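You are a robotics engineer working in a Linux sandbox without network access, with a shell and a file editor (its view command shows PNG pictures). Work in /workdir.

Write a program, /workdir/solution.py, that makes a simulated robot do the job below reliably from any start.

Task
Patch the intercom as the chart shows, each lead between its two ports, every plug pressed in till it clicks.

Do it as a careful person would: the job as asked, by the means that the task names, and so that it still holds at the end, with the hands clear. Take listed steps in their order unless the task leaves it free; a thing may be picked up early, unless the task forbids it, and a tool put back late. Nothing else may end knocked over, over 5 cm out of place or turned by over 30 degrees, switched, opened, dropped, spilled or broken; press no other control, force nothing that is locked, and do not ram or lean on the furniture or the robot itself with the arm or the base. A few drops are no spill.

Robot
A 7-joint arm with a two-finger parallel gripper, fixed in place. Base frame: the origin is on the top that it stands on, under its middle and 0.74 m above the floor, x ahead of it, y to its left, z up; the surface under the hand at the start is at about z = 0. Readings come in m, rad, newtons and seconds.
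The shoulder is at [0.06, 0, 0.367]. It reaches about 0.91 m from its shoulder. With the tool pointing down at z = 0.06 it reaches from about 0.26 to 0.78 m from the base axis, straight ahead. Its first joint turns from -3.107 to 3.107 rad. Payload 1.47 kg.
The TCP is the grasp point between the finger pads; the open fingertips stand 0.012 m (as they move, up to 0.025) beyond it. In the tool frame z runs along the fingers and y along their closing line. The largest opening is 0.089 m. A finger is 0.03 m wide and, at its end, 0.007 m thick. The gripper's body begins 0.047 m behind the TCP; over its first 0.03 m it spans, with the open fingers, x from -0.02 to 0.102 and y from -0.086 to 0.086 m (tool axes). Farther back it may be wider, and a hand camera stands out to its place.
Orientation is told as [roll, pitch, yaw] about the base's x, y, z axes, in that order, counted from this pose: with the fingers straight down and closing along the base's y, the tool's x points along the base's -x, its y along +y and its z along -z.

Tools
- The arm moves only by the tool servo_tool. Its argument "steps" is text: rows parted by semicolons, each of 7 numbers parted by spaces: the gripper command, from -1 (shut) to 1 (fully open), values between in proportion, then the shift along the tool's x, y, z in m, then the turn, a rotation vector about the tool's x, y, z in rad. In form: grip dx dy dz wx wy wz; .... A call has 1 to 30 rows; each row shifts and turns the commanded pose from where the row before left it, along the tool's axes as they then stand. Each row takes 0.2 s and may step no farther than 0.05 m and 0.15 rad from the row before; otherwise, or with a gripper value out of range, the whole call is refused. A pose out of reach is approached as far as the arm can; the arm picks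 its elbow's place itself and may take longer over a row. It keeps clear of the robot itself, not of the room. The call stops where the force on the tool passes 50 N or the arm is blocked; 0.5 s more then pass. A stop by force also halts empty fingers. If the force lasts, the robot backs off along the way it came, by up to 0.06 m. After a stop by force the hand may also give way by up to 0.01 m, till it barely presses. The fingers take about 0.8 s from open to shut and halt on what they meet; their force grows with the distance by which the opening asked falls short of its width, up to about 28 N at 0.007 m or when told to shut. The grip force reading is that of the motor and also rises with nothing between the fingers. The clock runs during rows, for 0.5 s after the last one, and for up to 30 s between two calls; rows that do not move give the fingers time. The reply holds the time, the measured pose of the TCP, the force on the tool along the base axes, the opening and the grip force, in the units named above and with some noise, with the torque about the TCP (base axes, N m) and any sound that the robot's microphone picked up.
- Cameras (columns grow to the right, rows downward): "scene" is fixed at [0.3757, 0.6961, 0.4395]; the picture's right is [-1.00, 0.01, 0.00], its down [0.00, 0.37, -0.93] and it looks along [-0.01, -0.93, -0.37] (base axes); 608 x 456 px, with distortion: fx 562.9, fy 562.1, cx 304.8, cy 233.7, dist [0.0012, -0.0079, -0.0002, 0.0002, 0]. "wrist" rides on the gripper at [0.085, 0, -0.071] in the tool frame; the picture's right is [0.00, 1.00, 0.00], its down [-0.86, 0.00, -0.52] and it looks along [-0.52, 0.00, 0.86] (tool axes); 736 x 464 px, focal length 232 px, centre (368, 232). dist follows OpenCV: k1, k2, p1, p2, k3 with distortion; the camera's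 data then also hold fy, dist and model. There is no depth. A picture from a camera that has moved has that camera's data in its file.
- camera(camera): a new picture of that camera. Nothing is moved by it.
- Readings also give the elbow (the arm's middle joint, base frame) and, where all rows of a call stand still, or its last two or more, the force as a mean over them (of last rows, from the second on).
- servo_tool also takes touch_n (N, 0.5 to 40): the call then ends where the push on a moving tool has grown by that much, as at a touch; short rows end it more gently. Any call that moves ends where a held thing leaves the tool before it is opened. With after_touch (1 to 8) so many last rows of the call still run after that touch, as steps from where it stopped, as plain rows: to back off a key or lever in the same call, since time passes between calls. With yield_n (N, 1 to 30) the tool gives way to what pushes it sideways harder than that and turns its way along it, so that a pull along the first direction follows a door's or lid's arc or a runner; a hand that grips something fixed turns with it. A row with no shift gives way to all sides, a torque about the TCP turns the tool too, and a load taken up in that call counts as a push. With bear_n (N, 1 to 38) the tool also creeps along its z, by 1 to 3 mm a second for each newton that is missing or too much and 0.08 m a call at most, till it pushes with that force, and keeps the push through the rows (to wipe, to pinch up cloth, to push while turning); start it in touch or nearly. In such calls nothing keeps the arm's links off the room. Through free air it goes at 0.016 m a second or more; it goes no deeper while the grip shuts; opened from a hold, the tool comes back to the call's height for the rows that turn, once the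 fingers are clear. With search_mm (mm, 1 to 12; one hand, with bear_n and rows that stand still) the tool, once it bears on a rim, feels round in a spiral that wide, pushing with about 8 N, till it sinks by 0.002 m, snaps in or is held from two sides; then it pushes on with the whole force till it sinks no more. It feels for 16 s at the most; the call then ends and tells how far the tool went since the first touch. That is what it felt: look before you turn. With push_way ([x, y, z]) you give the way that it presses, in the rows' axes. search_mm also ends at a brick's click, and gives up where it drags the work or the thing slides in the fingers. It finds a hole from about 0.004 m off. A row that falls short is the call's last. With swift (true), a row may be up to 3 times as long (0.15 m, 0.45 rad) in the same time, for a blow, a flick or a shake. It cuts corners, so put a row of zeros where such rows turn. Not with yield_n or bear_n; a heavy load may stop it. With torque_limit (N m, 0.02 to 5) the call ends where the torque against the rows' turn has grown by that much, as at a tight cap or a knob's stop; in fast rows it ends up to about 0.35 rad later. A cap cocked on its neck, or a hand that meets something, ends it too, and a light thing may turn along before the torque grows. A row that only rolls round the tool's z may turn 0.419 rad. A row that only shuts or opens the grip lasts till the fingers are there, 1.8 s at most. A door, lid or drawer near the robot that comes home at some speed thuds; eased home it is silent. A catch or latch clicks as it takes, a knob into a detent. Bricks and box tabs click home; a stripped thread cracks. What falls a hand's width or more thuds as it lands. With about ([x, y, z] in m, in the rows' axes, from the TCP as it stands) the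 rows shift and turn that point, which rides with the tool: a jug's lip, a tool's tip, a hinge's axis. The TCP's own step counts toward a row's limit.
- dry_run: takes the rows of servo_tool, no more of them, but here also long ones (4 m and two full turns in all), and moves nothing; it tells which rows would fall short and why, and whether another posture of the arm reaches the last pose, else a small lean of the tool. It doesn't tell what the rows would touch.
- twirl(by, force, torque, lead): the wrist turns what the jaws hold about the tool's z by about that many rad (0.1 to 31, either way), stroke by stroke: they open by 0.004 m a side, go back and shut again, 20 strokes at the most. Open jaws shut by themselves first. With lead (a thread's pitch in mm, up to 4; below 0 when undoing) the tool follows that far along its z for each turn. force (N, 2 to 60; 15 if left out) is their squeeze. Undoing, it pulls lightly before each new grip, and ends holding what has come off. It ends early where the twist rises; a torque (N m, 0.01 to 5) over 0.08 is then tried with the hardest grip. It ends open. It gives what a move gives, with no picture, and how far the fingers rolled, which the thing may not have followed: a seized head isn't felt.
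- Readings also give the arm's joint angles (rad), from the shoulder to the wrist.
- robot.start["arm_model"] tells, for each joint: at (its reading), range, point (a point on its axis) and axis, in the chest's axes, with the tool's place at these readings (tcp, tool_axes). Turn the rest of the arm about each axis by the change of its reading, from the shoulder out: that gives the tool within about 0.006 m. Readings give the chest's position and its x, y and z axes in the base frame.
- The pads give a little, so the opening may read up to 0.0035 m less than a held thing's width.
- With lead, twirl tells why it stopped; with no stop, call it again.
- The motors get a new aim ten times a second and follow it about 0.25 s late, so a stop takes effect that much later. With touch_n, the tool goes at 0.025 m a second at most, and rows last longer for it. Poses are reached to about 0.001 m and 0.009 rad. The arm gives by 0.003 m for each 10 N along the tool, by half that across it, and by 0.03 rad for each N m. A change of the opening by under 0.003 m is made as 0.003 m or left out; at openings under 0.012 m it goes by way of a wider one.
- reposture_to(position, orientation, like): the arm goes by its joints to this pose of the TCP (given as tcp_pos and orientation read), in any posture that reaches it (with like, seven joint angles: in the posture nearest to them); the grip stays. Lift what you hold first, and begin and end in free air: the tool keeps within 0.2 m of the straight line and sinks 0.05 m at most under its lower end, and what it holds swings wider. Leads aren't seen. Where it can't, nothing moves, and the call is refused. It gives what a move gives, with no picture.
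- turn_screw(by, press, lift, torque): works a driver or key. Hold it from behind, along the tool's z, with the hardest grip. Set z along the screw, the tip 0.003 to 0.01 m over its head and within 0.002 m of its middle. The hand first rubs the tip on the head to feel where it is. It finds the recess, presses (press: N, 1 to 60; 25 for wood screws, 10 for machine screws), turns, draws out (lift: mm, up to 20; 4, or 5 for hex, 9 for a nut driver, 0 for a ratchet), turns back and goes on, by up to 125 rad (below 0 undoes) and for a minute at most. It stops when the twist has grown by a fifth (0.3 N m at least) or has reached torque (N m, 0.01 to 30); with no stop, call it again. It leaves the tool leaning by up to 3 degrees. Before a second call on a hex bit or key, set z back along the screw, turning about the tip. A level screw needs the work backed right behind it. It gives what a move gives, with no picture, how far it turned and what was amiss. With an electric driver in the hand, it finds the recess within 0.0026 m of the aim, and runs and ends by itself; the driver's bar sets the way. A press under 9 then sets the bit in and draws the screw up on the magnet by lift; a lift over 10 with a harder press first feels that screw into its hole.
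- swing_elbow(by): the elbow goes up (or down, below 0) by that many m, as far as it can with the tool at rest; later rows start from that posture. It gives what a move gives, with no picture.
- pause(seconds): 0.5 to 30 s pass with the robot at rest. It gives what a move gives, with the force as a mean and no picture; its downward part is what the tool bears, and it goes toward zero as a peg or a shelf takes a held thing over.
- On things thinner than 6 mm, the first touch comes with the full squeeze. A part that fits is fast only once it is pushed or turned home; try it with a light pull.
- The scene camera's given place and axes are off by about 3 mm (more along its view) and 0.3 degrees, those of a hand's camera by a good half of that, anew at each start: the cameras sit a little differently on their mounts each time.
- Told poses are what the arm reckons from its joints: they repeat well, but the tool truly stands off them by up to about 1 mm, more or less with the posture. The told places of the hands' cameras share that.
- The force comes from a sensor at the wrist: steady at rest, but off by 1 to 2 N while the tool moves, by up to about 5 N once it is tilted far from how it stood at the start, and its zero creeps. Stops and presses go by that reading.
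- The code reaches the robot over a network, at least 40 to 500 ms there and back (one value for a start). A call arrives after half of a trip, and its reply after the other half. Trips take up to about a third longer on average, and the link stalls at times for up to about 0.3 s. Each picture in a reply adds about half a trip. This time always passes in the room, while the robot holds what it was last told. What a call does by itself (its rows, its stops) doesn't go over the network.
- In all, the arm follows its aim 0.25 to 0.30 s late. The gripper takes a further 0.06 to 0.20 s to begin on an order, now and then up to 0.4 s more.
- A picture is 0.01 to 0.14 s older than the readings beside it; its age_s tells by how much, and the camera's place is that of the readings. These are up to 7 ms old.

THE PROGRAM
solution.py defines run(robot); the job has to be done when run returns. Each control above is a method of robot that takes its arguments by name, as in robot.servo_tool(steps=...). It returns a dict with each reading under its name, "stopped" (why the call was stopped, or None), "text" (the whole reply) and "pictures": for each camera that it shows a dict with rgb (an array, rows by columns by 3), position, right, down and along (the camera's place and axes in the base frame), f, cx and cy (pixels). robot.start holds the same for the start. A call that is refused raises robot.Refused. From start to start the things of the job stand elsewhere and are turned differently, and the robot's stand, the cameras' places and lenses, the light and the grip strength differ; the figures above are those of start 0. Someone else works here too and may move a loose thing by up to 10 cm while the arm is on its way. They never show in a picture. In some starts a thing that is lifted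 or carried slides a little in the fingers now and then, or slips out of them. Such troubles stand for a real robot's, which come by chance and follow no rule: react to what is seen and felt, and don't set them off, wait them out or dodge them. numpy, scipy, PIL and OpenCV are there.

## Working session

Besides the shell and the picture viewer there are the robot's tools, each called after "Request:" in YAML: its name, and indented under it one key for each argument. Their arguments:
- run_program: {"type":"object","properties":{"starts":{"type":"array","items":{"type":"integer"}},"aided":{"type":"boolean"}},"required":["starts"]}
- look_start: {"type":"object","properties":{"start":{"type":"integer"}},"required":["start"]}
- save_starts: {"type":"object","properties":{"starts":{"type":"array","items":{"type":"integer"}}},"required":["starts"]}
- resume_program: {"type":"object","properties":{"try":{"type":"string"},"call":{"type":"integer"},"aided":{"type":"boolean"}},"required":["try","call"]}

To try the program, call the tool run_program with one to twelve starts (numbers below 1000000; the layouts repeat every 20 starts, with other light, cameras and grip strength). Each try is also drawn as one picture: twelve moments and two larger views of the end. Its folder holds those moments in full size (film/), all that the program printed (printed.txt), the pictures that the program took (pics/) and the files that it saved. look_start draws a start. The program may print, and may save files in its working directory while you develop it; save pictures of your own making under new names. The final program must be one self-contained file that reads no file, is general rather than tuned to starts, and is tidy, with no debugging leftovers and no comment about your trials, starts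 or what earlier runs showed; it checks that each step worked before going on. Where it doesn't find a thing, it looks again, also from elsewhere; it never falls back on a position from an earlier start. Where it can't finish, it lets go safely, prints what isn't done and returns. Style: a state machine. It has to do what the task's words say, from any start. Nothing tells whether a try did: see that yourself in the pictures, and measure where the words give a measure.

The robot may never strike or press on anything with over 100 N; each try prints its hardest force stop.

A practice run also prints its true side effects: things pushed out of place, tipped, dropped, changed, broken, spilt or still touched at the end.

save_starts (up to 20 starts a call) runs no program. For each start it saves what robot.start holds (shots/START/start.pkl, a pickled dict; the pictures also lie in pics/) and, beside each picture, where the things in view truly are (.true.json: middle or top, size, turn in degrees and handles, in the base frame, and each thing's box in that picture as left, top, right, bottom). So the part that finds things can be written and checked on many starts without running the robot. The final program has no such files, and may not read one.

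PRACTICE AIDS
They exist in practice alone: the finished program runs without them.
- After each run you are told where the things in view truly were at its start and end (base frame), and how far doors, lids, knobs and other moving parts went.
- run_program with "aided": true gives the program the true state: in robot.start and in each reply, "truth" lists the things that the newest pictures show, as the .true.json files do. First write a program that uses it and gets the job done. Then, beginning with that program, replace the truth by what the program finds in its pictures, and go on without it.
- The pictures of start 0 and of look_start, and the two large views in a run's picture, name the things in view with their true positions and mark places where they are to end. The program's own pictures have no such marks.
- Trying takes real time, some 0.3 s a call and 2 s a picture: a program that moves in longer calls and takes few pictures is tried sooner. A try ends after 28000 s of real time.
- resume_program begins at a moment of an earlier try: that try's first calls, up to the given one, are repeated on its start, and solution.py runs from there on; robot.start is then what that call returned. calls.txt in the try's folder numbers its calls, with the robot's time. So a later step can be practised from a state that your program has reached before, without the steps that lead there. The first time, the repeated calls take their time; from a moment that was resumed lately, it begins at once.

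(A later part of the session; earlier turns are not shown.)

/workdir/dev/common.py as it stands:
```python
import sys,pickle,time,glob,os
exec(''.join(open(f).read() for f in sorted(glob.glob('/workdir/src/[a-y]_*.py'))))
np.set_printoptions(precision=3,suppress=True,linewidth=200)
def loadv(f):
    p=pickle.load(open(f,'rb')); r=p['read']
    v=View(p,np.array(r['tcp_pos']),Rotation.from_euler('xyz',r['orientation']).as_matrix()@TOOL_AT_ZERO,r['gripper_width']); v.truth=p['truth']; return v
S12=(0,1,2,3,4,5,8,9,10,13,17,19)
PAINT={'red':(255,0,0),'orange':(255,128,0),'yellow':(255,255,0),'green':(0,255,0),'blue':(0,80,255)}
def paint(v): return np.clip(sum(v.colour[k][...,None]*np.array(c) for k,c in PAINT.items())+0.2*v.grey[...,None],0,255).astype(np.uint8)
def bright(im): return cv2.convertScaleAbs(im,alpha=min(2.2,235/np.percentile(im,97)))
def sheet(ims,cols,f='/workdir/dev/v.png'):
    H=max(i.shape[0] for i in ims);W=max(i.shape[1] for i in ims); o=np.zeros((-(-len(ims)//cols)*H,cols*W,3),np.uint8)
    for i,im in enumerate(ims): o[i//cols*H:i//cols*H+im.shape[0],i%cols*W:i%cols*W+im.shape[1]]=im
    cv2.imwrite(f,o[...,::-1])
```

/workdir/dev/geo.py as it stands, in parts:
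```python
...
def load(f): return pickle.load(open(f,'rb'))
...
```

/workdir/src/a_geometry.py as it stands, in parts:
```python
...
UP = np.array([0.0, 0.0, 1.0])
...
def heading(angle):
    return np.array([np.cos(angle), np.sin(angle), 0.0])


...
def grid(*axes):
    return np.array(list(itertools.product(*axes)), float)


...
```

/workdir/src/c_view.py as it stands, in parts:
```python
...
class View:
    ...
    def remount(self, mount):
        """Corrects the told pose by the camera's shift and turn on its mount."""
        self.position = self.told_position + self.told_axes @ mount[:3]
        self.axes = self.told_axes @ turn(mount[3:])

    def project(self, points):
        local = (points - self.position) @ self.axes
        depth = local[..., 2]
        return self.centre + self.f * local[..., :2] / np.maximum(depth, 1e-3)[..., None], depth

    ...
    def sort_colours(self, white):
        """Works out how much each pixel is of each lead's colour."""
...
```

Request:
run_program:
  starts: [12]

```text
start 12: the program ran to its end; ended at 28 s after 14 calls; force stops 0; side effects: none; picture: runs/014_start12/film.png
truly, at the start (base frame, m): red patch lead middle [0.279, 0.515, 0.009]; red plug middle [0.164, 0.497, 0.007], turned -69.0 degrees; red plug middle [0.179, 0.458, 0.007], turned -69.0 degrees; blue patch lead middle [0.431, -0.117, 0.024]; blue plug middle [0.357, -0.093, 0.007], turned -89.0 degrees; blue plug middle [0.358, -0.135, 0.007], turned -89.0 degrees; yellow patch lead middle [0.286, 0.378, 0.003]; yellow plug middle [0.169, 0.385, 0.007], turned -83.0 degrees; yellow plug middle [0.174, 0.344, 0.007], turned -83.0 degrees; green patch lead middle [0.346, -0.17, 0.003]; green plug middle [0.227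, -0.167, 0.007], turned -76.0 degrees; green plug middle [0.237, -0.208, 0.007], turned -76.0 degrees; orange patch lead middle [0.388, 0.497, 0.003]; orange plug middle [0.289, 0.559, 0.007], turned -112.0 degrees; orange plug middle [0.274, 0.519, 0.007], turned -112.0 degrees; patch chart middle [0.565, 0.112, 0.133], turned -97.0 degrees
truly, at the end (base frame, m): red patch lead middle [0.279, 0.515, 0.009]; red plug middle [0.164, 0.497, 0.007], turned -69.0 degrees; red plug middle [0.179, 0.458, 0.007], turned -69.0 degrees; blue patch lead middle [0.431, -0.117, 0.024]; blue plug middle [0.357, -0.093, 0.007], turned -89.0 degrees; blue plug middle [0.358, -0.135, 0.007], turned -89.0 degrees; yellow patch lead middle [0.286, 0.378, 0.003]; yellow plug middle [0.169, 0.385, 0.007], turned -83.0 degrees; yellow plug middle [0.174, 0.344, 0.007], turned -83.0 degrees; green patch lead middle [0.346, -0.17, 0.003]; green plug middle [0.227, -0.167, 0.007], turned -76.0 degrees; green plug middle [0.237, -0.208, 0.007], turned -76.0 degrees; orange patch lead middle [0.388, 0.497, 0.003]; orange plug middle [0.289, 0.559, 0.007], turned -112.0 degrees; orange plug middle [0.274, 0.519, 0.007], turned -112.0 degrees; patch chart middle [0.565, 0.112, 0.133], turned -97.0 degrees
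[ 1.290e-01  7.000e-03  3.980e-01  1.878e+00 -2.000e-03  1.255e+00
 -2.616e+00]
ok 4.0 [ 1.29 -0.85  0.02  2.71  0.02  0.89 -0.02] [ 1.31 -0.85  0.    2.71  0.    0.89 -0.  ]
ok 1.9 [ 0.43 -0.86  0.    2.71  0.01  0.88 -0.01] [ 0.44 -0.85  0.    2.71  0.    0.89 -0.  ]
REF [-0.44 -0.85  0.    2.71  0.    0.89 -0.  ] it found no way there; nothing moved
REF [-1.31 -0.85  0.    2.71  0.    0.89 -0.  ] it found no way there; nothing moved
ok 3.3 [-1.13 -0.51 -0.02  2.54 -0.01  0.76  0.01] [-1.15 -0.51  0.    2.54  0.    0.76 -0.  ]
ok 1.9 [-0.38 -0.51  0.    2.54 -0.01  0.77  0.01] [-0.38 -0.51  0.    2.54  0.    0.76 -0.  ]
ok 2.2 [-0.86 -0.07 -0.04  2.53 -0.    0.69 -0.89] [-0.9  -0.07  0.    2.53 -0.    0.68 -0.9 ]
ok 1.5 [-0.92  0.4  -0.02  2.18 -0.34  0.62 -1.15] [-0.94  0.4   0.    2.18 -0.35  0.62 -1.15]
ok 3.1 [-1.18  0.45 -0.04  2.23  1.09  0.71  0.75] [-1.22  0.45  0.    2.23  1.07  0.7   0.76]
[-0.208 -0.497  0.271  3.018  0.192  0.717 -0.127] [-0.03, 0.0331, 0.6489]
[-0.209 -0.496  0.265  3.016  0.194  0.717 -0.131] [-0.03, 0.0331, 0.6489] 25.9
ok 1.3 [-0.   -0.48  0.    3.02  0.    0.71  0.  ] [-0.   -0.48  0.    3.02  0.    0.71  0.  ]
would fall short: row 2 (row 2: joint 4 at its end (1 is at the shoulder); short by 0.06 m and 0.0 rad; no clear posture reaches the last pose from here; it does with the tool turned by [0.0, 0.262, 0.0] rad about the base axes)
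```

```bash
cd /workdir/dev; cat >> common.py <<'E'
def loadfull(f):
    p=pickle.load(open(f,'rb')); v=loadv(f); v.remount(p['mount'])
    if p['white'] is not None: v.sort_colours(p['white'])
    v.raw=p; return v
def true_plugs(truth,col):
    out=[]
    for t in truth or []:
        if t['name']==col+' plug':
            y=np.radians(t['yaw']-90); ti=np.radians(t['tilt']); n=np.sin(ti)*heading(y)-np.cos(ti)*UP
            out.append((np.array(t['centre'])+0.0105*n,n))
    return out
def crop(v,X,H=40,S=5,img=None):
    c=v.project(X)[0]; M=np.array([[S,0,-(c[0]-H)*S],[0,S,-(c[1]-H)*S]])
    im=cv2.warpAffine(v.rgb if img is None else img,M,(2*H*S,2*H*S),flags=cv2.INTER_CUBIC)
    return (bright(im) if img is None else im),lambda P:((v.project(P)[0]-c+H)*S)
def hull(im,uv,col): cv2.polylines(im,[cv2.convexHull((uv*16).astype(np.int32))],True,col,1,cv2.LINE_AA,4)
E
cat > t_pm.py <<'E'
from common import *
ims=[];ims2=[]
for s,col,k in((11,'yellow',0),(11,'blue',1),(7,'red',2),(18,'green',0),(7,'orange',1)):
    v=loadfull(sorted(glob.glob(f'../runs/013_start{s}/*_{col}.pkl'))[k])
    T=true_plugs(v.truth,col); 
    for img,L in((None,ims),(paint(v),ims2)):
        im,pr=crop(v,T[-1][0],36,5,img)
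        for o,n in T:
            A=np.column_stack([np.cross(UP,n),UP,n])
            hull(im,pr(o+grid((-.008,.008),(-.007,.007),(-.025,0))@A.T),(255,255,255)); hull(im,pr(o+grid((-.00585,.00585),(-.004,.004),(.014,0))@A.T),(0,255,255))
            hull(im,pr(o+np.array([[r*np.cos(a),r*np.sin(a),z] for r,z in((.0045,-.025),(.003,-.035)) for a in np.arange(8)*np.pi/4])@A.T),(255,0,255))
        L.append(im)
sheet(ims+ims2,5)
E
python3 t_pm.py
```

```text
(no output)
```

View /workdir/dev/v.png

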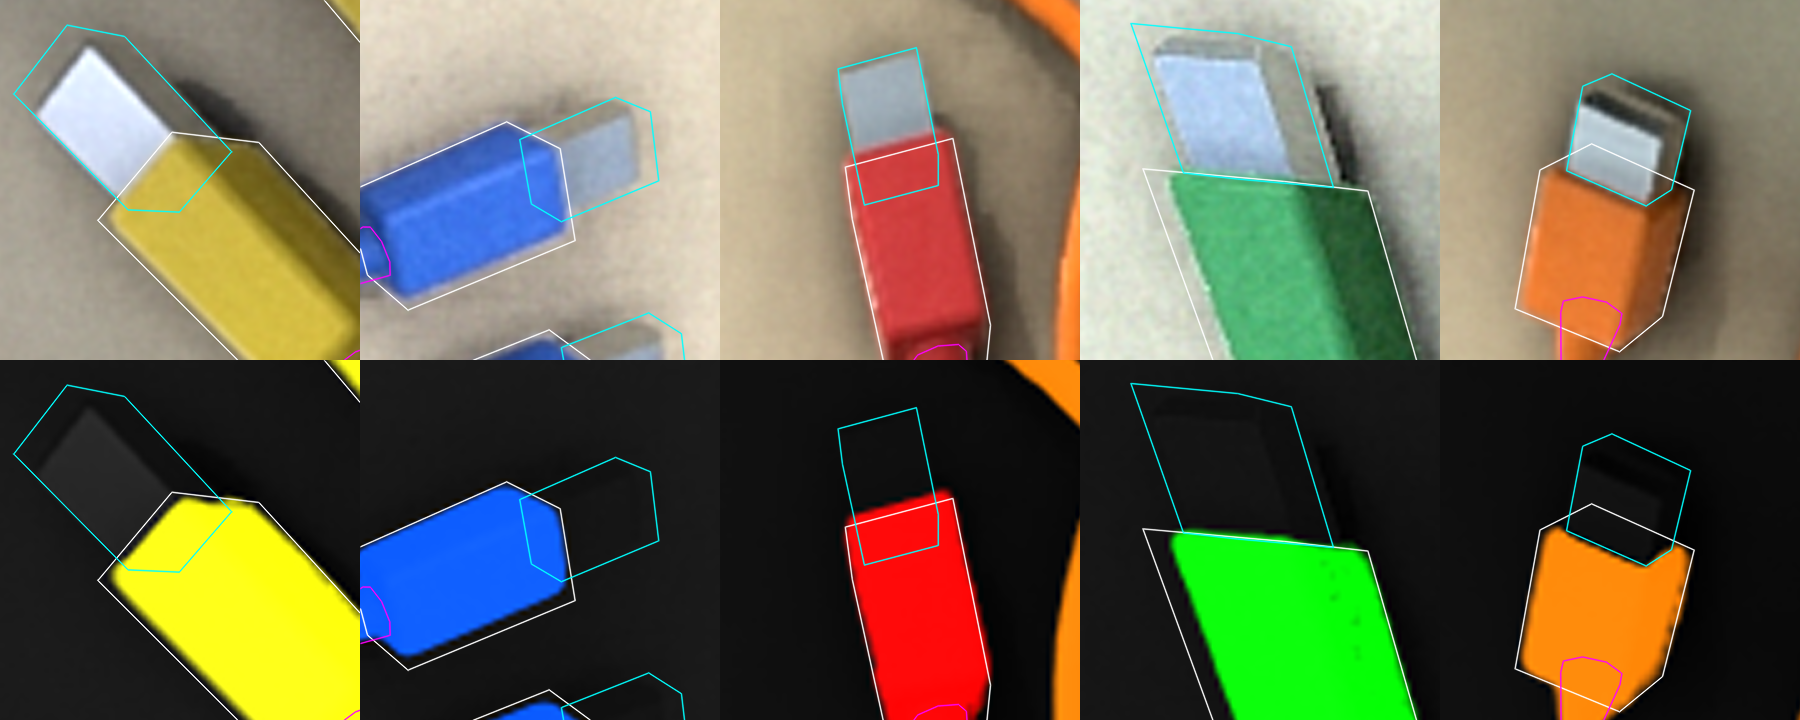

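```bash
cd /workdir; ls; ls src dev; cat src/a_geometry.py src/b_hand.py
```

```text
dev
pics
runs
shots
solution.py
src
start0
dev:
boxes.pkl
build.sh
col.py
common.py
exp10.py
exp3.py
exp4.py
exp5.py
exp6.py
exp7.py
exp8.py
exp9.py
geo.py
handov.py
kin0.py
lib0.py
m1.py
m2.py
m3.py
mont.py
mosaic.py
scene_0.png
scene_12.png
scene_18.png
scene_6.png
sheet.py
t_box.py
t_box2.py
t_chart.py
t_chart0.py
t_col.py
t_ik.py
t_ov.py
t_plate.py
t_pm.py
t_route.py
tr.py
v.png
v2.png
wrist_0.png
wrist_12.png
wrist_18.png
wrist_6.png

src:
a_geometry.py
b_hand.py
c_view.py
d_site.py
e_room.py
"""Patches the intercom as its chart shows.

The wrist camera finds the two port boxes and reads the chart. Each plug is then located from
several views, gripped at a slant, stood upright in the fingers against a wall of a box, and pressed
into its port till it clicks. Lengths are in metres, angles in radians.
"""
import functools
import itertools

import cv2
import numpy as np
from scipy import ndimage
from scipy.optimize import least_squares, linear_sum_assignment
from scipy.spatial.transform import Rotation

UP = np.array([0.0, 0.0, 1.0])
TOOL_AT_ZERO = np.diag([-1.0, 1.0, -1.0])


# ---------------------------------------------------------------------------------------- geometry

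def unit(v):
    v = np.asarray(v, float)
    return v / np.maximum(np.linalg.norm(v, axis=-1, keepdims=True), 1e-12)


def turn(vector):
    return Rotation.from_rotvec(vector).as_matrix()


def turn_between(a, b):
    """Rotation vector, in the axes of a, that takes the orientation a to b."""
    return Rotation.from_matrix(a.T @ b).as_rotvec()


def heading(angle):
    return np.array([np.cos(angle), np.sin(angle), 0.0])


def bearing(v):
    return float(np.arctan2(v[1], v[0]))


def wrap(angle):
    return (angle + np.pi) % (2 * np.pi) - np.pi


def grid(*axes):
    return np.array(list(itertools.product(*axes)), float)


def tool_axes(nose, back, slant):
    """Tool orientation whose fingers stand `slant` off a plug's nose, the camera on the side `back`."""
    z = np.cos(slant) * nose - np.sin(slant) * back
    x = np.sin(slant) * nose + np.cos(slant) * back
    return np.column_stack([x, np.cross(z, x), z])


def pointing_down(yaw, lean=0.0):
    """Fingers down and the camera toward `yaw`; a lean above zero lowers the camera."""
    return tool_axes(-UP, heading(yaw), lean)


def yaw_of(tools):
    """The turn about the vertical that is in tool orientations, whatever their lean."""
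    quaternion = Rotation.from_matrix(tools @ pointing_down(0).T).as_quat()
    return wrap(2 * np.arctan2(quaternion[..., 2], quaternion[..., 3]))


class Block:
    """A cuboid: its middle, its axes as columns and its half sizes."""

    def __init__(self, middle, axes, half):
        self.middle, self.axes, self.half = np.asarray(middle, float), axes, np.asarray(half, float)

    def point(self, local):
        return self.middle + np.asarray(local, float) @ self.axes.T

    def local(self, points):
        return (points - self.middle) @ self.axes

    def corners(self):
        return self.point(grid(*[(-h, h) for h in self.half]))

    def distance(self, points):
        beyond = np.abs(self.local(points)) - self.half
        return np.linalg.norm(np.maximum(beyond, 0), axis=-1) + np.minimum(beyond.max(-1), 0)

    def entry(self, origin, rays):
        """How far along each ray it enters the block; infinite where it misses."""
        start, way = self.local(origin), rays @ self.axes
        way = np.where(np.abs(way) < 1e-9, 1e-9, way)
        a, b = (-self.half - start) / way, (self.half - start) / way
        near, far = np.minimum(a, b).max(-1), np.maximum(a, b).min(-1)
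        return np.where((near < far) & (near > 0), near, np.inf)


def best_of(score, guesses, spread, rounds=8, count=300, shrink=0.65):
    """Raises score(rows of parameters) by ever narrower random search from the best guesses."""
    random = np.random.default_rng(0)
    guesses = np.atleast_2d(np.asarray(guesses, float))
    values, spread = score(guesses), np.asarray(spread, float)
    for _ in range(rounds):
        elite = np.argsort(-values)[:max(1, count // 25)]
        trials = guesses[random.choice(elite, count)] + spread * random.normal(size=(count, len(spread)))
        guesses = np.vstack([guesses[elite], trials])
        values = np.concatenate([values[elite], score(trials)])
        spread = spread * shrink
    return guesses[np.argmax(values)], float(values.max())


# ------------------------------------------------------------------------------------ hand and arm

FULL_OPENING = 0.089
FINGER_HALF_WIDTH = 0.015
FINGER_REACH = 0.025


def hand_parts(opening):
    """The hand as convex pieces in the tool frame: six of the fingers, then body, cap and camera."""
    inner = opening / 2
    joint_y = inner + 0.026
    joint_z = np.sqrt(0.055 ** 2 - (joint_y - 0.035) ** 2) - 0.091
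    tip = joint_z + 0.061

    def prism(outline):
        return np.array([[side * x, y, z] for x, y, z in outline for side in (-1, 1)])

    finger = [
        prism([(.015, inner, tip), (.015, inner + .007, tip), (.016, inner + .009, tip - .02),
               (.016, inner + .012, tip - .045), (.016, inner, tip - .045)]),
        prism([(.012, inner + .004, tip - .036), (.012, inner + .018, tip - .036), (.01, joint_y + .008, joint_z + .004),
               (.01, joint_y + .008, joint_z - .006), (.012, inner + .004, joint_z - .006)]),
        prism([(.01, joint_y + .008, joint_z + .004), (.008, joint_y + .02, joint_z - .012), (.008, .048, -.085),
               (.012, .012, -.08), (.012, inner + .004, joint_z)])]
    body = np.array([[sx * x, sy * y, z] for x, y, z in [(.024, .044, -.045), (.032, .046, -.09), (.036, .036, -.15)]
                     for sx in (-1, 1) for sy in (-1, 1)])
    cap = grid((-.059, -.036), (-.02, .02), (-.078, -.122))
    camera = np.array([[x, y, z] for x, z in [(.099, -.063), (.113, -.085), (.085, -.102), (.072, -.079)]
                       for y in (-.016, .016)])
    return finger + [part * [1, -1, 1] for part in finger] + [body, cap, camera]


@functools.lru_cache
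def hand_cloud(opening):
    """Points all over the hand and the wrist, and how far each is to keep from things."""
    points, margins = [], []
    for index, part in enumerate(hand_parts(opening)):
        finger_end = index in (0, 3)
        cell = 0.008 if finger_end else 0.014
        spread = np.array([a + (b - a) * t for a, b in itertools.combinations(part, 2) for t in np.linspace(0, 1, 9)])
        spread = np.vstack([part, spread[np.unique(np.round(spread / cell), axis=0, return_index=True)[1]]])
        points.append(spread)
        margins.append(np.full(len(spread), 0.002 if finger_end else 0.006))
    points.append(grid([0], [0], np.arange(-0.29, -0.15, 0.02)))
    margins.append(np.full(len(points[-1]), 0.052))
    return np.vstack(points), np.concatenate(margins)


class Chain:
    """The arm's joints: which poses it reaches with the elbow on top, and at which angles."""

    def __init__(self, start):
        model, chest = start["arm_model"], np.array(start["chest axes"], float)
        self.at, self.limits = np.array(model["at"], float), np.array(model["range"], float)
        self.points = np.array(model["point"]) @ chest + start["chest position"]
        self.tcp = np.array(model["tcp"]) @ chest + start["chest position"]
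        self.axes = unit(np.array(model["axis"]) @ chest)
        self.tool = Rotation.from_matrix((np.array(model["tool_axes"]) @ chest).T).as_matrix()
        self.foot = self.points[0] * [1, 1, 0]

    def forward(self, angles):
        """TCP, tool axes, joint points and joint axes for rows of joint angles."""
        rotation, shift = np.tile(np.eye(3), (len(angles), 1, 1)), np.zeros((len(angles), 3))
        points, axes = [], []
        for point, axis, angle in zip(self.points, self.axes, (angles - self.at).T):
            points.append(rotation @ point + shift)
            axes.append(rotation @ axis)
            rotation = rotation @ turn(angle[:, None] * axis)
            shift = points[-1] - rotation @ point
        return rotation @ self.tcp + shift, rotation @ self.tool, np.stack(points, 1), np.stack(axes, 1)

    def inverse(self, positions, tools):
        """Joint angles for poses, how far these stay inside their limits, and the joints' places."""
        out = positions - 0.25 * tools[:, :, 2] - self.foot
        angles = np.tile([0, 0.3, 0, 2.2, 0, 0.9, 0], (len(positions), 1))
        angles[:, 0] = np.arctan2(out[:, 1], out[:, 0])
        angles[:, 6] = wrap(angles[:, 0] - yaw_of(tools))
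        free = [0, 1, 3, 4, 5, 6]
        for _ in range(40):
            tcp, tool, points, axes = self.forward(angles)
            twist = Rotation.from_matrix(tools @ tool.transpose(0, 2, 1)).as_rotvec()
            error = np.hstack([positions - tcp, 0.3 * twist])
            if np.abs(error).max() < 2e-4:
                break
            rates = np.concatenate([np.cross(axes, tcp[:, None] - points), 0.3 * axes], -1)[:, free]
            step = np.linalg.solve(rates @ rates.transpose(0, 2, 1) + 1e-4 * np.eye(6), rates @ error[..., None])[..., 0]
            angles[:, free] += step / np.maximum(1, np.abs(step).max(1, keepdims=True) / 0.3)
        angles[:, 6] = wrap(angles[:, 6])
        room = np.minimum(angles - self.limits[:, 0], self.limits[:, 1] - angles)
        room[:, 3] = np.minimum(room[:, 3], angles[:, 3] - 0.45)
        return angles, np.where(np.abs(error).max(1) < 2e-3, room.min(1), -1.0), points


class Arm:
    """The robot's controls, and the pose that it was last told."""

    def __init__(self, robot):
        self.robot, self.chain, self.grip = robot, Chain(robot.start), 1.0
        self.note(robot.start)
        self.aim = self.position, self.axes

    def note(self, reply):
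        self.reply, self.position = reply, np.array(reply["tcp_pos"], float)
        self.axes = Rotation.from_euler("xyz", reply["orientation"]).as_matrix() @ TOOL_AT_ZERO
        self.opening, self.force = reply["gripper_width"], np.array(reply["wrist_force"], float)
        self.angles = np.array(reply["joint angles"], float)

    def rows(self, poses, step):
        """Rows from the aim through the poses, each with the pose at which it ends."""
        (position, axes), rows = self.aim, []
        for goal, goal_axes in poses:
            shift, twist = goal - position, turn_between(axes, goal_axes)
            count = int(max(1, np.ceil(np.linalg.norm(shift) / step - 1e-6), np.ceil(np.linalg.norm(twist) / 0.145)))
            for _ in range(count):
                row = [self.grip, *(shift / count @ axes), *(twist / count)]
                position, axes = position + shift / count, axes @ turn(twist / count)
                rows.append((" ".join(f"{value:.6f}" for value in row), (position, axes)))
        return rows

    def follow(self, poses, step=0.045, **options):
        """Goes through the poses; true if nothing stopped it."""
        rows = self.rows(poses, step)
        for first in range(0, len(rows), 30):
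            part = rows[first:first + 30]
            self.note(self.robot.servo_tool(steps="; ".join(text for text, _ in part), **options))
            self.aim = part[-1][1]
            give = 0.004 + 0.001 * np.linalg.norm(self.force)
            astray = (np.linalg.norm(self.position - self.aim[0]) > give
                      or np.linalg.norm(turn_between(self.axes, self.aim[1])) > 0.06)
            if self.reply["stopped"] or astray or "bear_n" in options:
                self.aim = self.position, self.axes
                return False
        return True

    def shift(self, by, **options):
        return self.follow([(self.aim[0] + by, self.aim[1])], **options)

    def can_follow(self, poses):
        """Asks the robot itself whether it reaches the poses one after the other."""
        kept = [poses[i] for i in np.unique(np.linspace(0, len(poses) - 1, 14).round().astype(int))]
        (position, axes), rows = self.aim, []
        for goal, goal_axes in kept:
            row = [self.grip, *((goal - position) @ axes), *turn_between(axes, goal_axes)]
            rows.append(" ".join(f"{value:.6f}" for value in row))
            position, axes = goal, goal_axes
        return not self.robot.dry_run(steps="; ".join(rows)).get("would fall short")

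    def jaws(self, opening):
        self.grip = float(np.clip(2 * opening / FULL_OPENING - 1, -1, 1))
        self.follow([self.aim])

    def reposture(self, position, axes):
        """Goes by the joints to a pose, with the elbow on top."""
        like = self.chain.inverse(position[None], axes[None])[0][0]
        orientation = Rotation.from_matrix(axes @ TOOL_AT_ZERO).as_euler("xyz")
        try:
            self.note(self.robot.reposture_to(position=position.tolist(), orientation=orientation.tolist(),
                                              like=np.clip(like, *self.chain.limits.T).tolist()))
        except self.robot.Refused:
            return False
        self.aim = self.position, self.axes
        return not self.reply["stopped"]

    def picture(self):
        picture = self.robot.camera(camera="wrist")["pictures"]["wrist"]
        return View(picture, self.position, self.axes, self.opening)
```

```bash
cd /workdir; cat src/c_view.py src/d_site.py
```

```text
# ---------------------------------------------------------------------------------------- pictures

# Hue (degrees), the hue's leeway and the saturation from which a pixel counts as of that colour.
COLOURS = {"red": (356, 15, 0.40), "orange": (23, 12, 0.46), "yellow": (49, 14, 0.44),
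           "green": (135, 45, 0.27), "blue": (222, 22, 0.40)}


def ramp(value, width):
    return np.clip(0.5 + value / width, 0, 1)


class View:
    """One picture of the wrist camera."""

    def __init__(self, picture, tcp, axes, opening):
        self.rgb = np.asarray(picture["rgb"])[..., :3].astype(np.float32)
        self.grey = self.rgb.mean(-1)
        self.f, self.centre = picture["f"], np.array([picture["cx"], picture["cy"]])
        self.told_position = np.array(picture["position"], float)
        self.told_axes = Rotation.from_matrix(np.array([picture[k] for k in ("right", "down", "along")]).T).as_matrix()
        self.tcp, self.tool = tcp, axes
        self.remount(np.zeros(6))
        covered = np.zeros(self.grey.shape, np.uint8)
        for part in hand_parts(opening)[:7]:
            pixels, depth = self.project(tcp + part @ axes.T)
            pixels = pixels[depth > 0.008]
            cv2.fillConvexPoly(covered, cv2.convexHull(np.clip(pixels, -4000, 4000).astype(np.int32)), 1)
        self.hand = covered
        self.clear = 1 - cv2.dilate(covered, np.ones((13, 13), np.uint8)).astype(np.float32)

    def remount(self, mount):
        """Corrects the told pose by the camera's shift and turn on its mount."""
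        self.position = self.told_position + self.told_axes @ mount[:3]
        self.axes = self.told_axes @ turn(mount[3:])

    def project(self, points):
        local = (points - self.position) @ self.axes
        depth = local[..., 2]
        return self.centre + self.f * local[..., :2] / np.maximum(depth, 1e-3)[..., None], depth

    def rays(self, pixels):
        plane = (np.asarray(pixels, float) - self.centre) / self.f
        return np.concatenate([plane, np.ones_like(plane[..., :1])], -1) @ self.axes.T

    def sample(self, image, points):
        """Values of an image at an array (rows, columns, 3) of points; zero outside of it."""
        pixels = np.clip(self.project(points)[0], -10, 5000).astype(np.float32)
        return cv2.remap(image, pixels, None, cv2.INTER_LINEAR)

    def flatten(self, image, corner, column_step, row_step, size):
        """The image as it lies on a plane: pixel (column, row) is at corner plus so many steps."""
        lens = np.array([[self.f, 0, self.centre[0]], [0, self.f, self.centre[1]], [0, 0, 1]])
        mapping = lens @ self.axes.T @ np.column_stack([column_step, row_step, corner - self.position])
        flat = cv2.warpPerspective(image, mapping, size, flags=cv2.INTER_LINEAR | cv2.WARP_INVERSE_MAP)
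        flat[mapping[2, 0] * np.arange(size[0]) + mapping[2, 1] * np.arange(size[1])[:, None] + mapping[2, 2] < 0.01] = 0
        return flat

    def sort_colours(self, white):
        """Works out how much each pixel is of each lead's colour."""
        balanced = cv2.GaussianBlur(self.rgb, (0, 0), 0.6) * (white.mean() / white).astype(np.float32)
        hue, saturation, value = cv2.split(cv2.cvtColor(balanced, cv2.COLOR_RGB2HSV))
        saturation = saturation * value / (value + 10)
        self.colour = {}
        for name, (middle, leeway, least) in COLOURS.items():
            off = np.abs((hue - middle + 180) % 360 - 180)
            self.colour[name] = ramp(leeway - off, 6) * ramp(saturation - least, 0.24) * ramp(value - 16, 12)
        self.coloured = np.maximum.reduce(list(self.colour.values()))


# -------------------------------------------------------------------------------- the two port boxes

ROW_SPACING = 0.14
PORT_OFFSETS = np.array([0.10, 0.05, 0.0, -0.05, -0.10])


class Box(Block):
    """A port box. Its x points away from the robot, its y along the row of ports to the left."""

    def __init__(self, pose, name):
        depth, self.height = {"room": (0.09, 0.030), "exchange": (0.10, 0.055)}[name]
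        super().__init__([pose[0], pose[1], self.height / 2], turn(pose[2] * UP), [depth / 2, 0.135, self.height / 2])
        self.pose, self.name = np.array(pose, float), name
        self.ports = self.point([[0, y, self.height / 2] for y in PORT_OFFSETS])

    def lid(self, view, image, cell, reach):
        """The top as seen from above, far side up, `reach` (along x, y) either way from its middle."""
        size = tuple(2 * int(round(r / cell)) + 1 for r in reach[::-1])
        corner = self.point([reach[0], reach[1], self.height / 2])
        return view.flatten(image, corner, -cell * self.axes[:, 1], -cell * self.axes[:, 0], size)


def placed(poses, points):
    """Points given in a frame on the table, for each row (x, y, yaw) of poses of that frame."""
    c, s = np.cos(poses[:, 2:3]), np.sin(poses[:, 2:3])
    x, y, z = np.asarray(points, float).T
    return np.stack([poses[:, :1] + c * x - s * y, poses[:, 1:2] + s * x + c * y, z + 0 * c], -1)


def find_boxes(views):
    """Rough poses of the pale box and the dark one behind it, told by the row of holes, or None."""
    cell, size, corner = 0.003, (380, 560), np.array([-0.3, -0.84, 0.03])
    plane = (corner, cell * heading(0), cell * heading(np.pi / 2), size)
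    levels = [np.log(view.grey + 8) for view in views]
    seen = np.array([view.flatten(view.clear, *plane) > 0.99 for view in views])
    flat = np.array([view.flatten(level, *plane) for view, level in zip(views, levels)])
    dips = np.array([cv2.morphologyEx(image, cv2.MORPH_BLACKHAT, np.ones((7, 7))) for image in flat])
    share = (seen / np.maximum(seen.sum(0), 1)).astype(np.float32)
    dip = cv2.GaussianBlur((np.minimum(dips, 0.9) * share).sum(0), (0, 0), 1.0)
    level = cv2.blur((flat * share).sum(0), (11, 11))

    yaws, scores = np.radians(np.arange(-120, 121, 2)), []
    for yaw in yaws:
        def moved(image, deep, offsets):
            shifts = [-(deep * heading(yaw) + along * heading(yaw + np.pi / 2))[:2] / cell for along in offsets]
            return np.array([cv2.warpAffine(image, np.column_stack([np.eye(2), shift]), size) for shift in shifts])

        row = moved(dip, 0, PORT_OFFSETS)
        labels = moved(dip, -0.02, PORT_OFFSETS).mean(0)
        blank = moved(dip, 0, PORT_OFFSETS[1:] + 0.025).mean(0) + moved(dip, 0.02, PORT_OFFSETS[1:]).mean(0)
        darker = level - moved(level, ROW_SPACING, PORT_OFFSETS[1:4]).mean(0)
        scores.append(row.mean(0) + row.min(0) + np.minimum(labels, 0.2) - blank + 0.2 * np.clip(darker, -1, 0.7))
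    scores, peaks = np.array(scores), []
    for _ in range(8):
        peaks.append(np.unravel_index(np.argmax(scores), scores.shape))
        scores[tuple(slice(max(i - 4, 0), i + 5) for i in peaks[-1])] = -np.inf

    around = np.array([[0, 0], [.002, .003], [-.002, -.003], [.002, -.003], [-.002, .003],
                       [.009, 0], [-.008, 0], [0, .011], [0, -.011], [.008, .008], [.008, -.008]])
    spots = np.array([[dx, y + dy, 0.03] for y in PORT_OFFSETS for dx, dy in around])

    def holes(poses):
        points, total, count = placed(poses, spots), 0, 0
        for view, level in zip(views, levels):
            value = view.sample(level, points).reshape(len(poses), 5, -1)
            seen = view.sample(view.clear, points).reshape(len(poses), 5, -1).min(-1) > 0.99
            contrast = (value[..., 5:].mean(-1) + value[..., 5:].min(-1)) / 2 - value[..., :5].mean(-1)
            total, count = total + seen * np.clip(contrast, 0, 1.2), count + seen
        contrast = total / np.maximum(count, 1)
        return (contrast.mean(-1) + contrast.min(-1)) / 2

    fits = [best_of(holes, [corner[0] + col * cell, corner[1] + row * cell, yaws[k]], [.002, .002, .015], 5)
            for k, row, col in peaks]
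    pose, contrast = max(fits, key=lambda fit: fit[1])
    if contrast < 0.3:
        return None
    return [Box(pose, "room"), Box(pose + ROW_SPACING * heading(pose[2]), "exchange")]


def sight_holes(view, box):
    """Pixels at which the view shows the box's holes, by port."""
    cell, reach, search = 0.0004, (0.016, 0.12), 15
    x, y = np.meshgrid(np.arange(-25, 26) * cell, np.arange(-20, 21) * cell)
    hole = ramp(0.0063 - np.abs(x), cell) * ramp(0.0044 - np.abs(y), cell)
    rim = ramp(0.0071 - np.abs(x), cell) * ramp(0.0052 - np.abs(y), cell) - hole
    drawn = 1 - hole - 0.45 * rim if box.name == "room" else rim - 0.1 * hole
    drawn = cv2.GaussianBlur(drawn.astype(np.float32), (0, 0), 2.0)
    lid, clear = (box.lid(view, image, cell, reach) for image in (view.grey, view.clear))
    likeness = cv2.copyMakeBorder(cv2.matchTemplate(lid, drawn, cv2.TM_CCOEFF_NORMED), 20, 20, 25, 25, cv2.BORDER_CONSTANT)
    found = {}
    for port, offset in enumerate(PORT_OFFSETS):
        top, left = round(reach[0] / cell) - search, round((reach[1] - offset) / cell) - search
        window = likeness[top:top + 2 * search + 1, left:left + 2 * search + 1]
        row, col = np.unravel_index(np.argmax(window), window.shape)
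        inside = 0 < row < 2 * search and 0 < col < 2 * search
        if inside and window[row, col] > 0.6 and clear[top + row, left + col] > 0.99:
            down, right = (np.array([row, col]) - search) + [
                (b - a) / (2 * (2 * m - a - b) + 1e-9) for a, m, b in (window[row - 1:row + 2, col], window[row, col - 1:col + 2])]
            found[port] = view.project(box.point([-down * cell, offset - right * cell, box.height / 2]))[0]
    return found


def survey_boxes(views, boxes):
    """Fits both boxes and the camera's seat on its mount to the holes; None if they do not tally."""
    names, mount = [box.name for box in boxes], np.zeros(6)
    for _ in range(2):
        sights = [(view, b, port, pixel) for view in views for b, box in enumerate(boxes)
                  for port, pixel in sight_holes(view, box).items()]
        if len({(b, port) for _, b, port, _ in sights}) < 10:
            return None
        start = np.concatenate([mount] + [box.pose for box in boxes])

        def misses(values):
            fitted = [Box(pose, name) for pose, name in zip(values[6:].reshape(2, 3), names)]
            for view in views:
                view.remount(values[:6])
            pixels = [(view.project(fitted[b].ports[port])[0] - pixel) / 0.3 for view, b, port, pixel in sights]
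            return np.concatenate(pixels + [values[:3] / 0.002, values[3:6] / 0.004])

        fit = least_squares(misses, start, loss="soft_l1", x_scale=0.001)
        mount, boxes = fit.x[:6], [Box(pose, name) for pose, name in zip(fit.x[6:].reshape(2, 3), names)]
        if np.median(np.abs(misses(fit.x))) > 2.5:
            return None
    return boxes, mount


# --------------------------------------------------------------------------------------- the chart

CHART_LEAN = np.radians(30)
CHART_ROWS = 0.201 - 0.0445 * np.arange(5)
CHART_PLUGS = (0.124, -0.058)
CHART_LABELS = {"exchange": 0.164, "room": -0.094}


def on_chart(left, up):
    """A point of the chart's face, in a frame at the middle of its lower edge."""
    return [up * np.sin(CHART_LEAN), left, up * np.cos(CHART_LEAN)]


CHART_MARKS = np.array([on_chart(left, up) for up in CHART_ROWS for left in CHART_PLUGS])


def chart_match(views, poses):
    """How well the plugs drawn on a chart at each pose fall on colour, and their borders beside it."""
    inner = [on_chart(left, up) for left in (-.006, .006) for up in (-.004, .004)]
    outer = [on_chart(left, up) for left, up in ((0, .013), (0, -.013), (.014, .007), (-.014, -.007))]
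    points = placed(poses, (CHART_MARKS[:, None] + (inner + outer)).reshape(-1, 3))
    face = placed(poses * [0, 0, 1], [[-np.cos(CHART_LEAN), 0, np.sin(CHART_LEAN)]])
    total, count = 0, 0
    for view in views:
        colour = view.sample(view.coloured, points).reshape(len(poses), -1, 2, 4).mean(-1)
        facing = np.clip((unit(view.position - points[:, ::8]) * face).sum(-1) / 0.6, 0, 1) ** 2
        seen = facing * view.sample(view.clear, points[:, ::8])
        total, count = total + (seen * (colour[..., 0] - colour[..., 1])).sum(1), count + seen.sum(1)
    return total / np.maximum(count, 7)


def find_chart(views, exchange):
    """Pose (x, y, yaw) of the chart behind the exchange, or None."""
    tries = grid(np.arange(0.03, 0.26, 0.008), np.arange(-0.3, 0.3, 0.016), np.radians(np.arange(-32, 33, 4)))
    poses = np.column_stack([exchange.point(tries * [1, 1, 0])[:, :2], exchange.pose[2] + tries[:, 2]])
    middles = placed(poses, CHART_MARKS)
    rough = sum(view.sample(cv2.blur(view.coloured, (7, 7)), middles).sum(1) for view in views)
    pose, match = best_of(lambda rows: chart_match(views, rows), poses[np.argsort(-rough)[:200]], [.005, .005, .03])
    return pose if match > 0.45 else None


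def glyph(view, middle, right, up, size):
    """The character printed round `middle`, cut out and brought to one height; None if not plain."""
    cell, pixels = size / 32, 52
    plane = (middle + (up - right) * cell * pixels / 2, right * cell, -up * cell, (pixels, pixels))
    if view.flatten(view.clear * (1 - view.coloured), *plane)[8:-8, 10:-10].min() < 0.5:
        return None
    patch = view.flatten(view.grey, *plane)
    ink = np.abs(patch - np.median(patch))
    full = np.percentile(ink[8:-8, 10:-10], 96)
    labels, count = ndimage.label(ink > 0.5 * full)
    if full < 12 or not count:
        return None
    mark = labels == 1 + np.argmax(np.bincount(labels[8:-8, 10:-10].ravel(), minlength=count + 1)[1:])
    rows, cols = np.nonzero(mark)
    height = np.ptp(rows) + 1
    if not 26 <= height <= 39 or np.ptp(cols) > 40:
        return None
    scale = 24 / height
    move = [[scale, 0, 16 - scale * (cols.min() + cols.max()) / 2], [0, scale, 16 - scale * (rows.min() + rows.max()) / 2]]
    shape = cv2.GaussianBlur(cv2.warpAffine(mark.astype(np.float32), np.array(move), (33, 33)), (0, 0), 1.0)
    return unit((shape - shape.mean()).ravel())


def read_chart(views, pose, boxes):
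    """For each colour the port in either box whose label the chart gives; None if in doubt."""
    marks = placed(pose[None], CHART_MARKS)
    strength = np.array([sum(view.sample(view.colour[name], marks) for view in views).reshape(5, -1).sum(1)
                         for name in COLOURS])
    _, row_of = linear_sum_assignment(-strength)
    if (strength.argmax(0)[row_of] != np.arange(5)).any():
        return None
    axes = turn(pose[2] * UP)

    def mean_glyph(*place):
        shapes = [shape for shape in (glyph(view, *place) for view in views) if shape is not None]
        return unit(np.mean(shapes, 0)) if shapes else np.zeros(33 * 33)

    wiring = {name: [] for name in COLOURS}
    for box in boxes:
        labels = [mean_glyph(port - 0.022 * box.axes[:, 0], -box.axes[:, 1], box.axes[:, 0], 0.017) for port in box.ports]
        places = placed(pose[None], [on_chart(CHART_LABELS[box.name], up + 0.007) for up in CHART_ROWS])[0]
        written = [mean_glyph(place, -axes[:, 1], axes @ on_chart(0, 1), 0.026) for place in places]
        likeness = np.array(written) @ np.array(labels).T
        rows, ports = linear_sum_assignment(-likeness)
        if likeness[rows, ports].min() < 0.7 or (likeness.argmax(1) != ports).any():
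            return None
        for name, row in zip(COLOURS, row_of):
            wiring[name].append(int(ports[row]))
    return wiring
```

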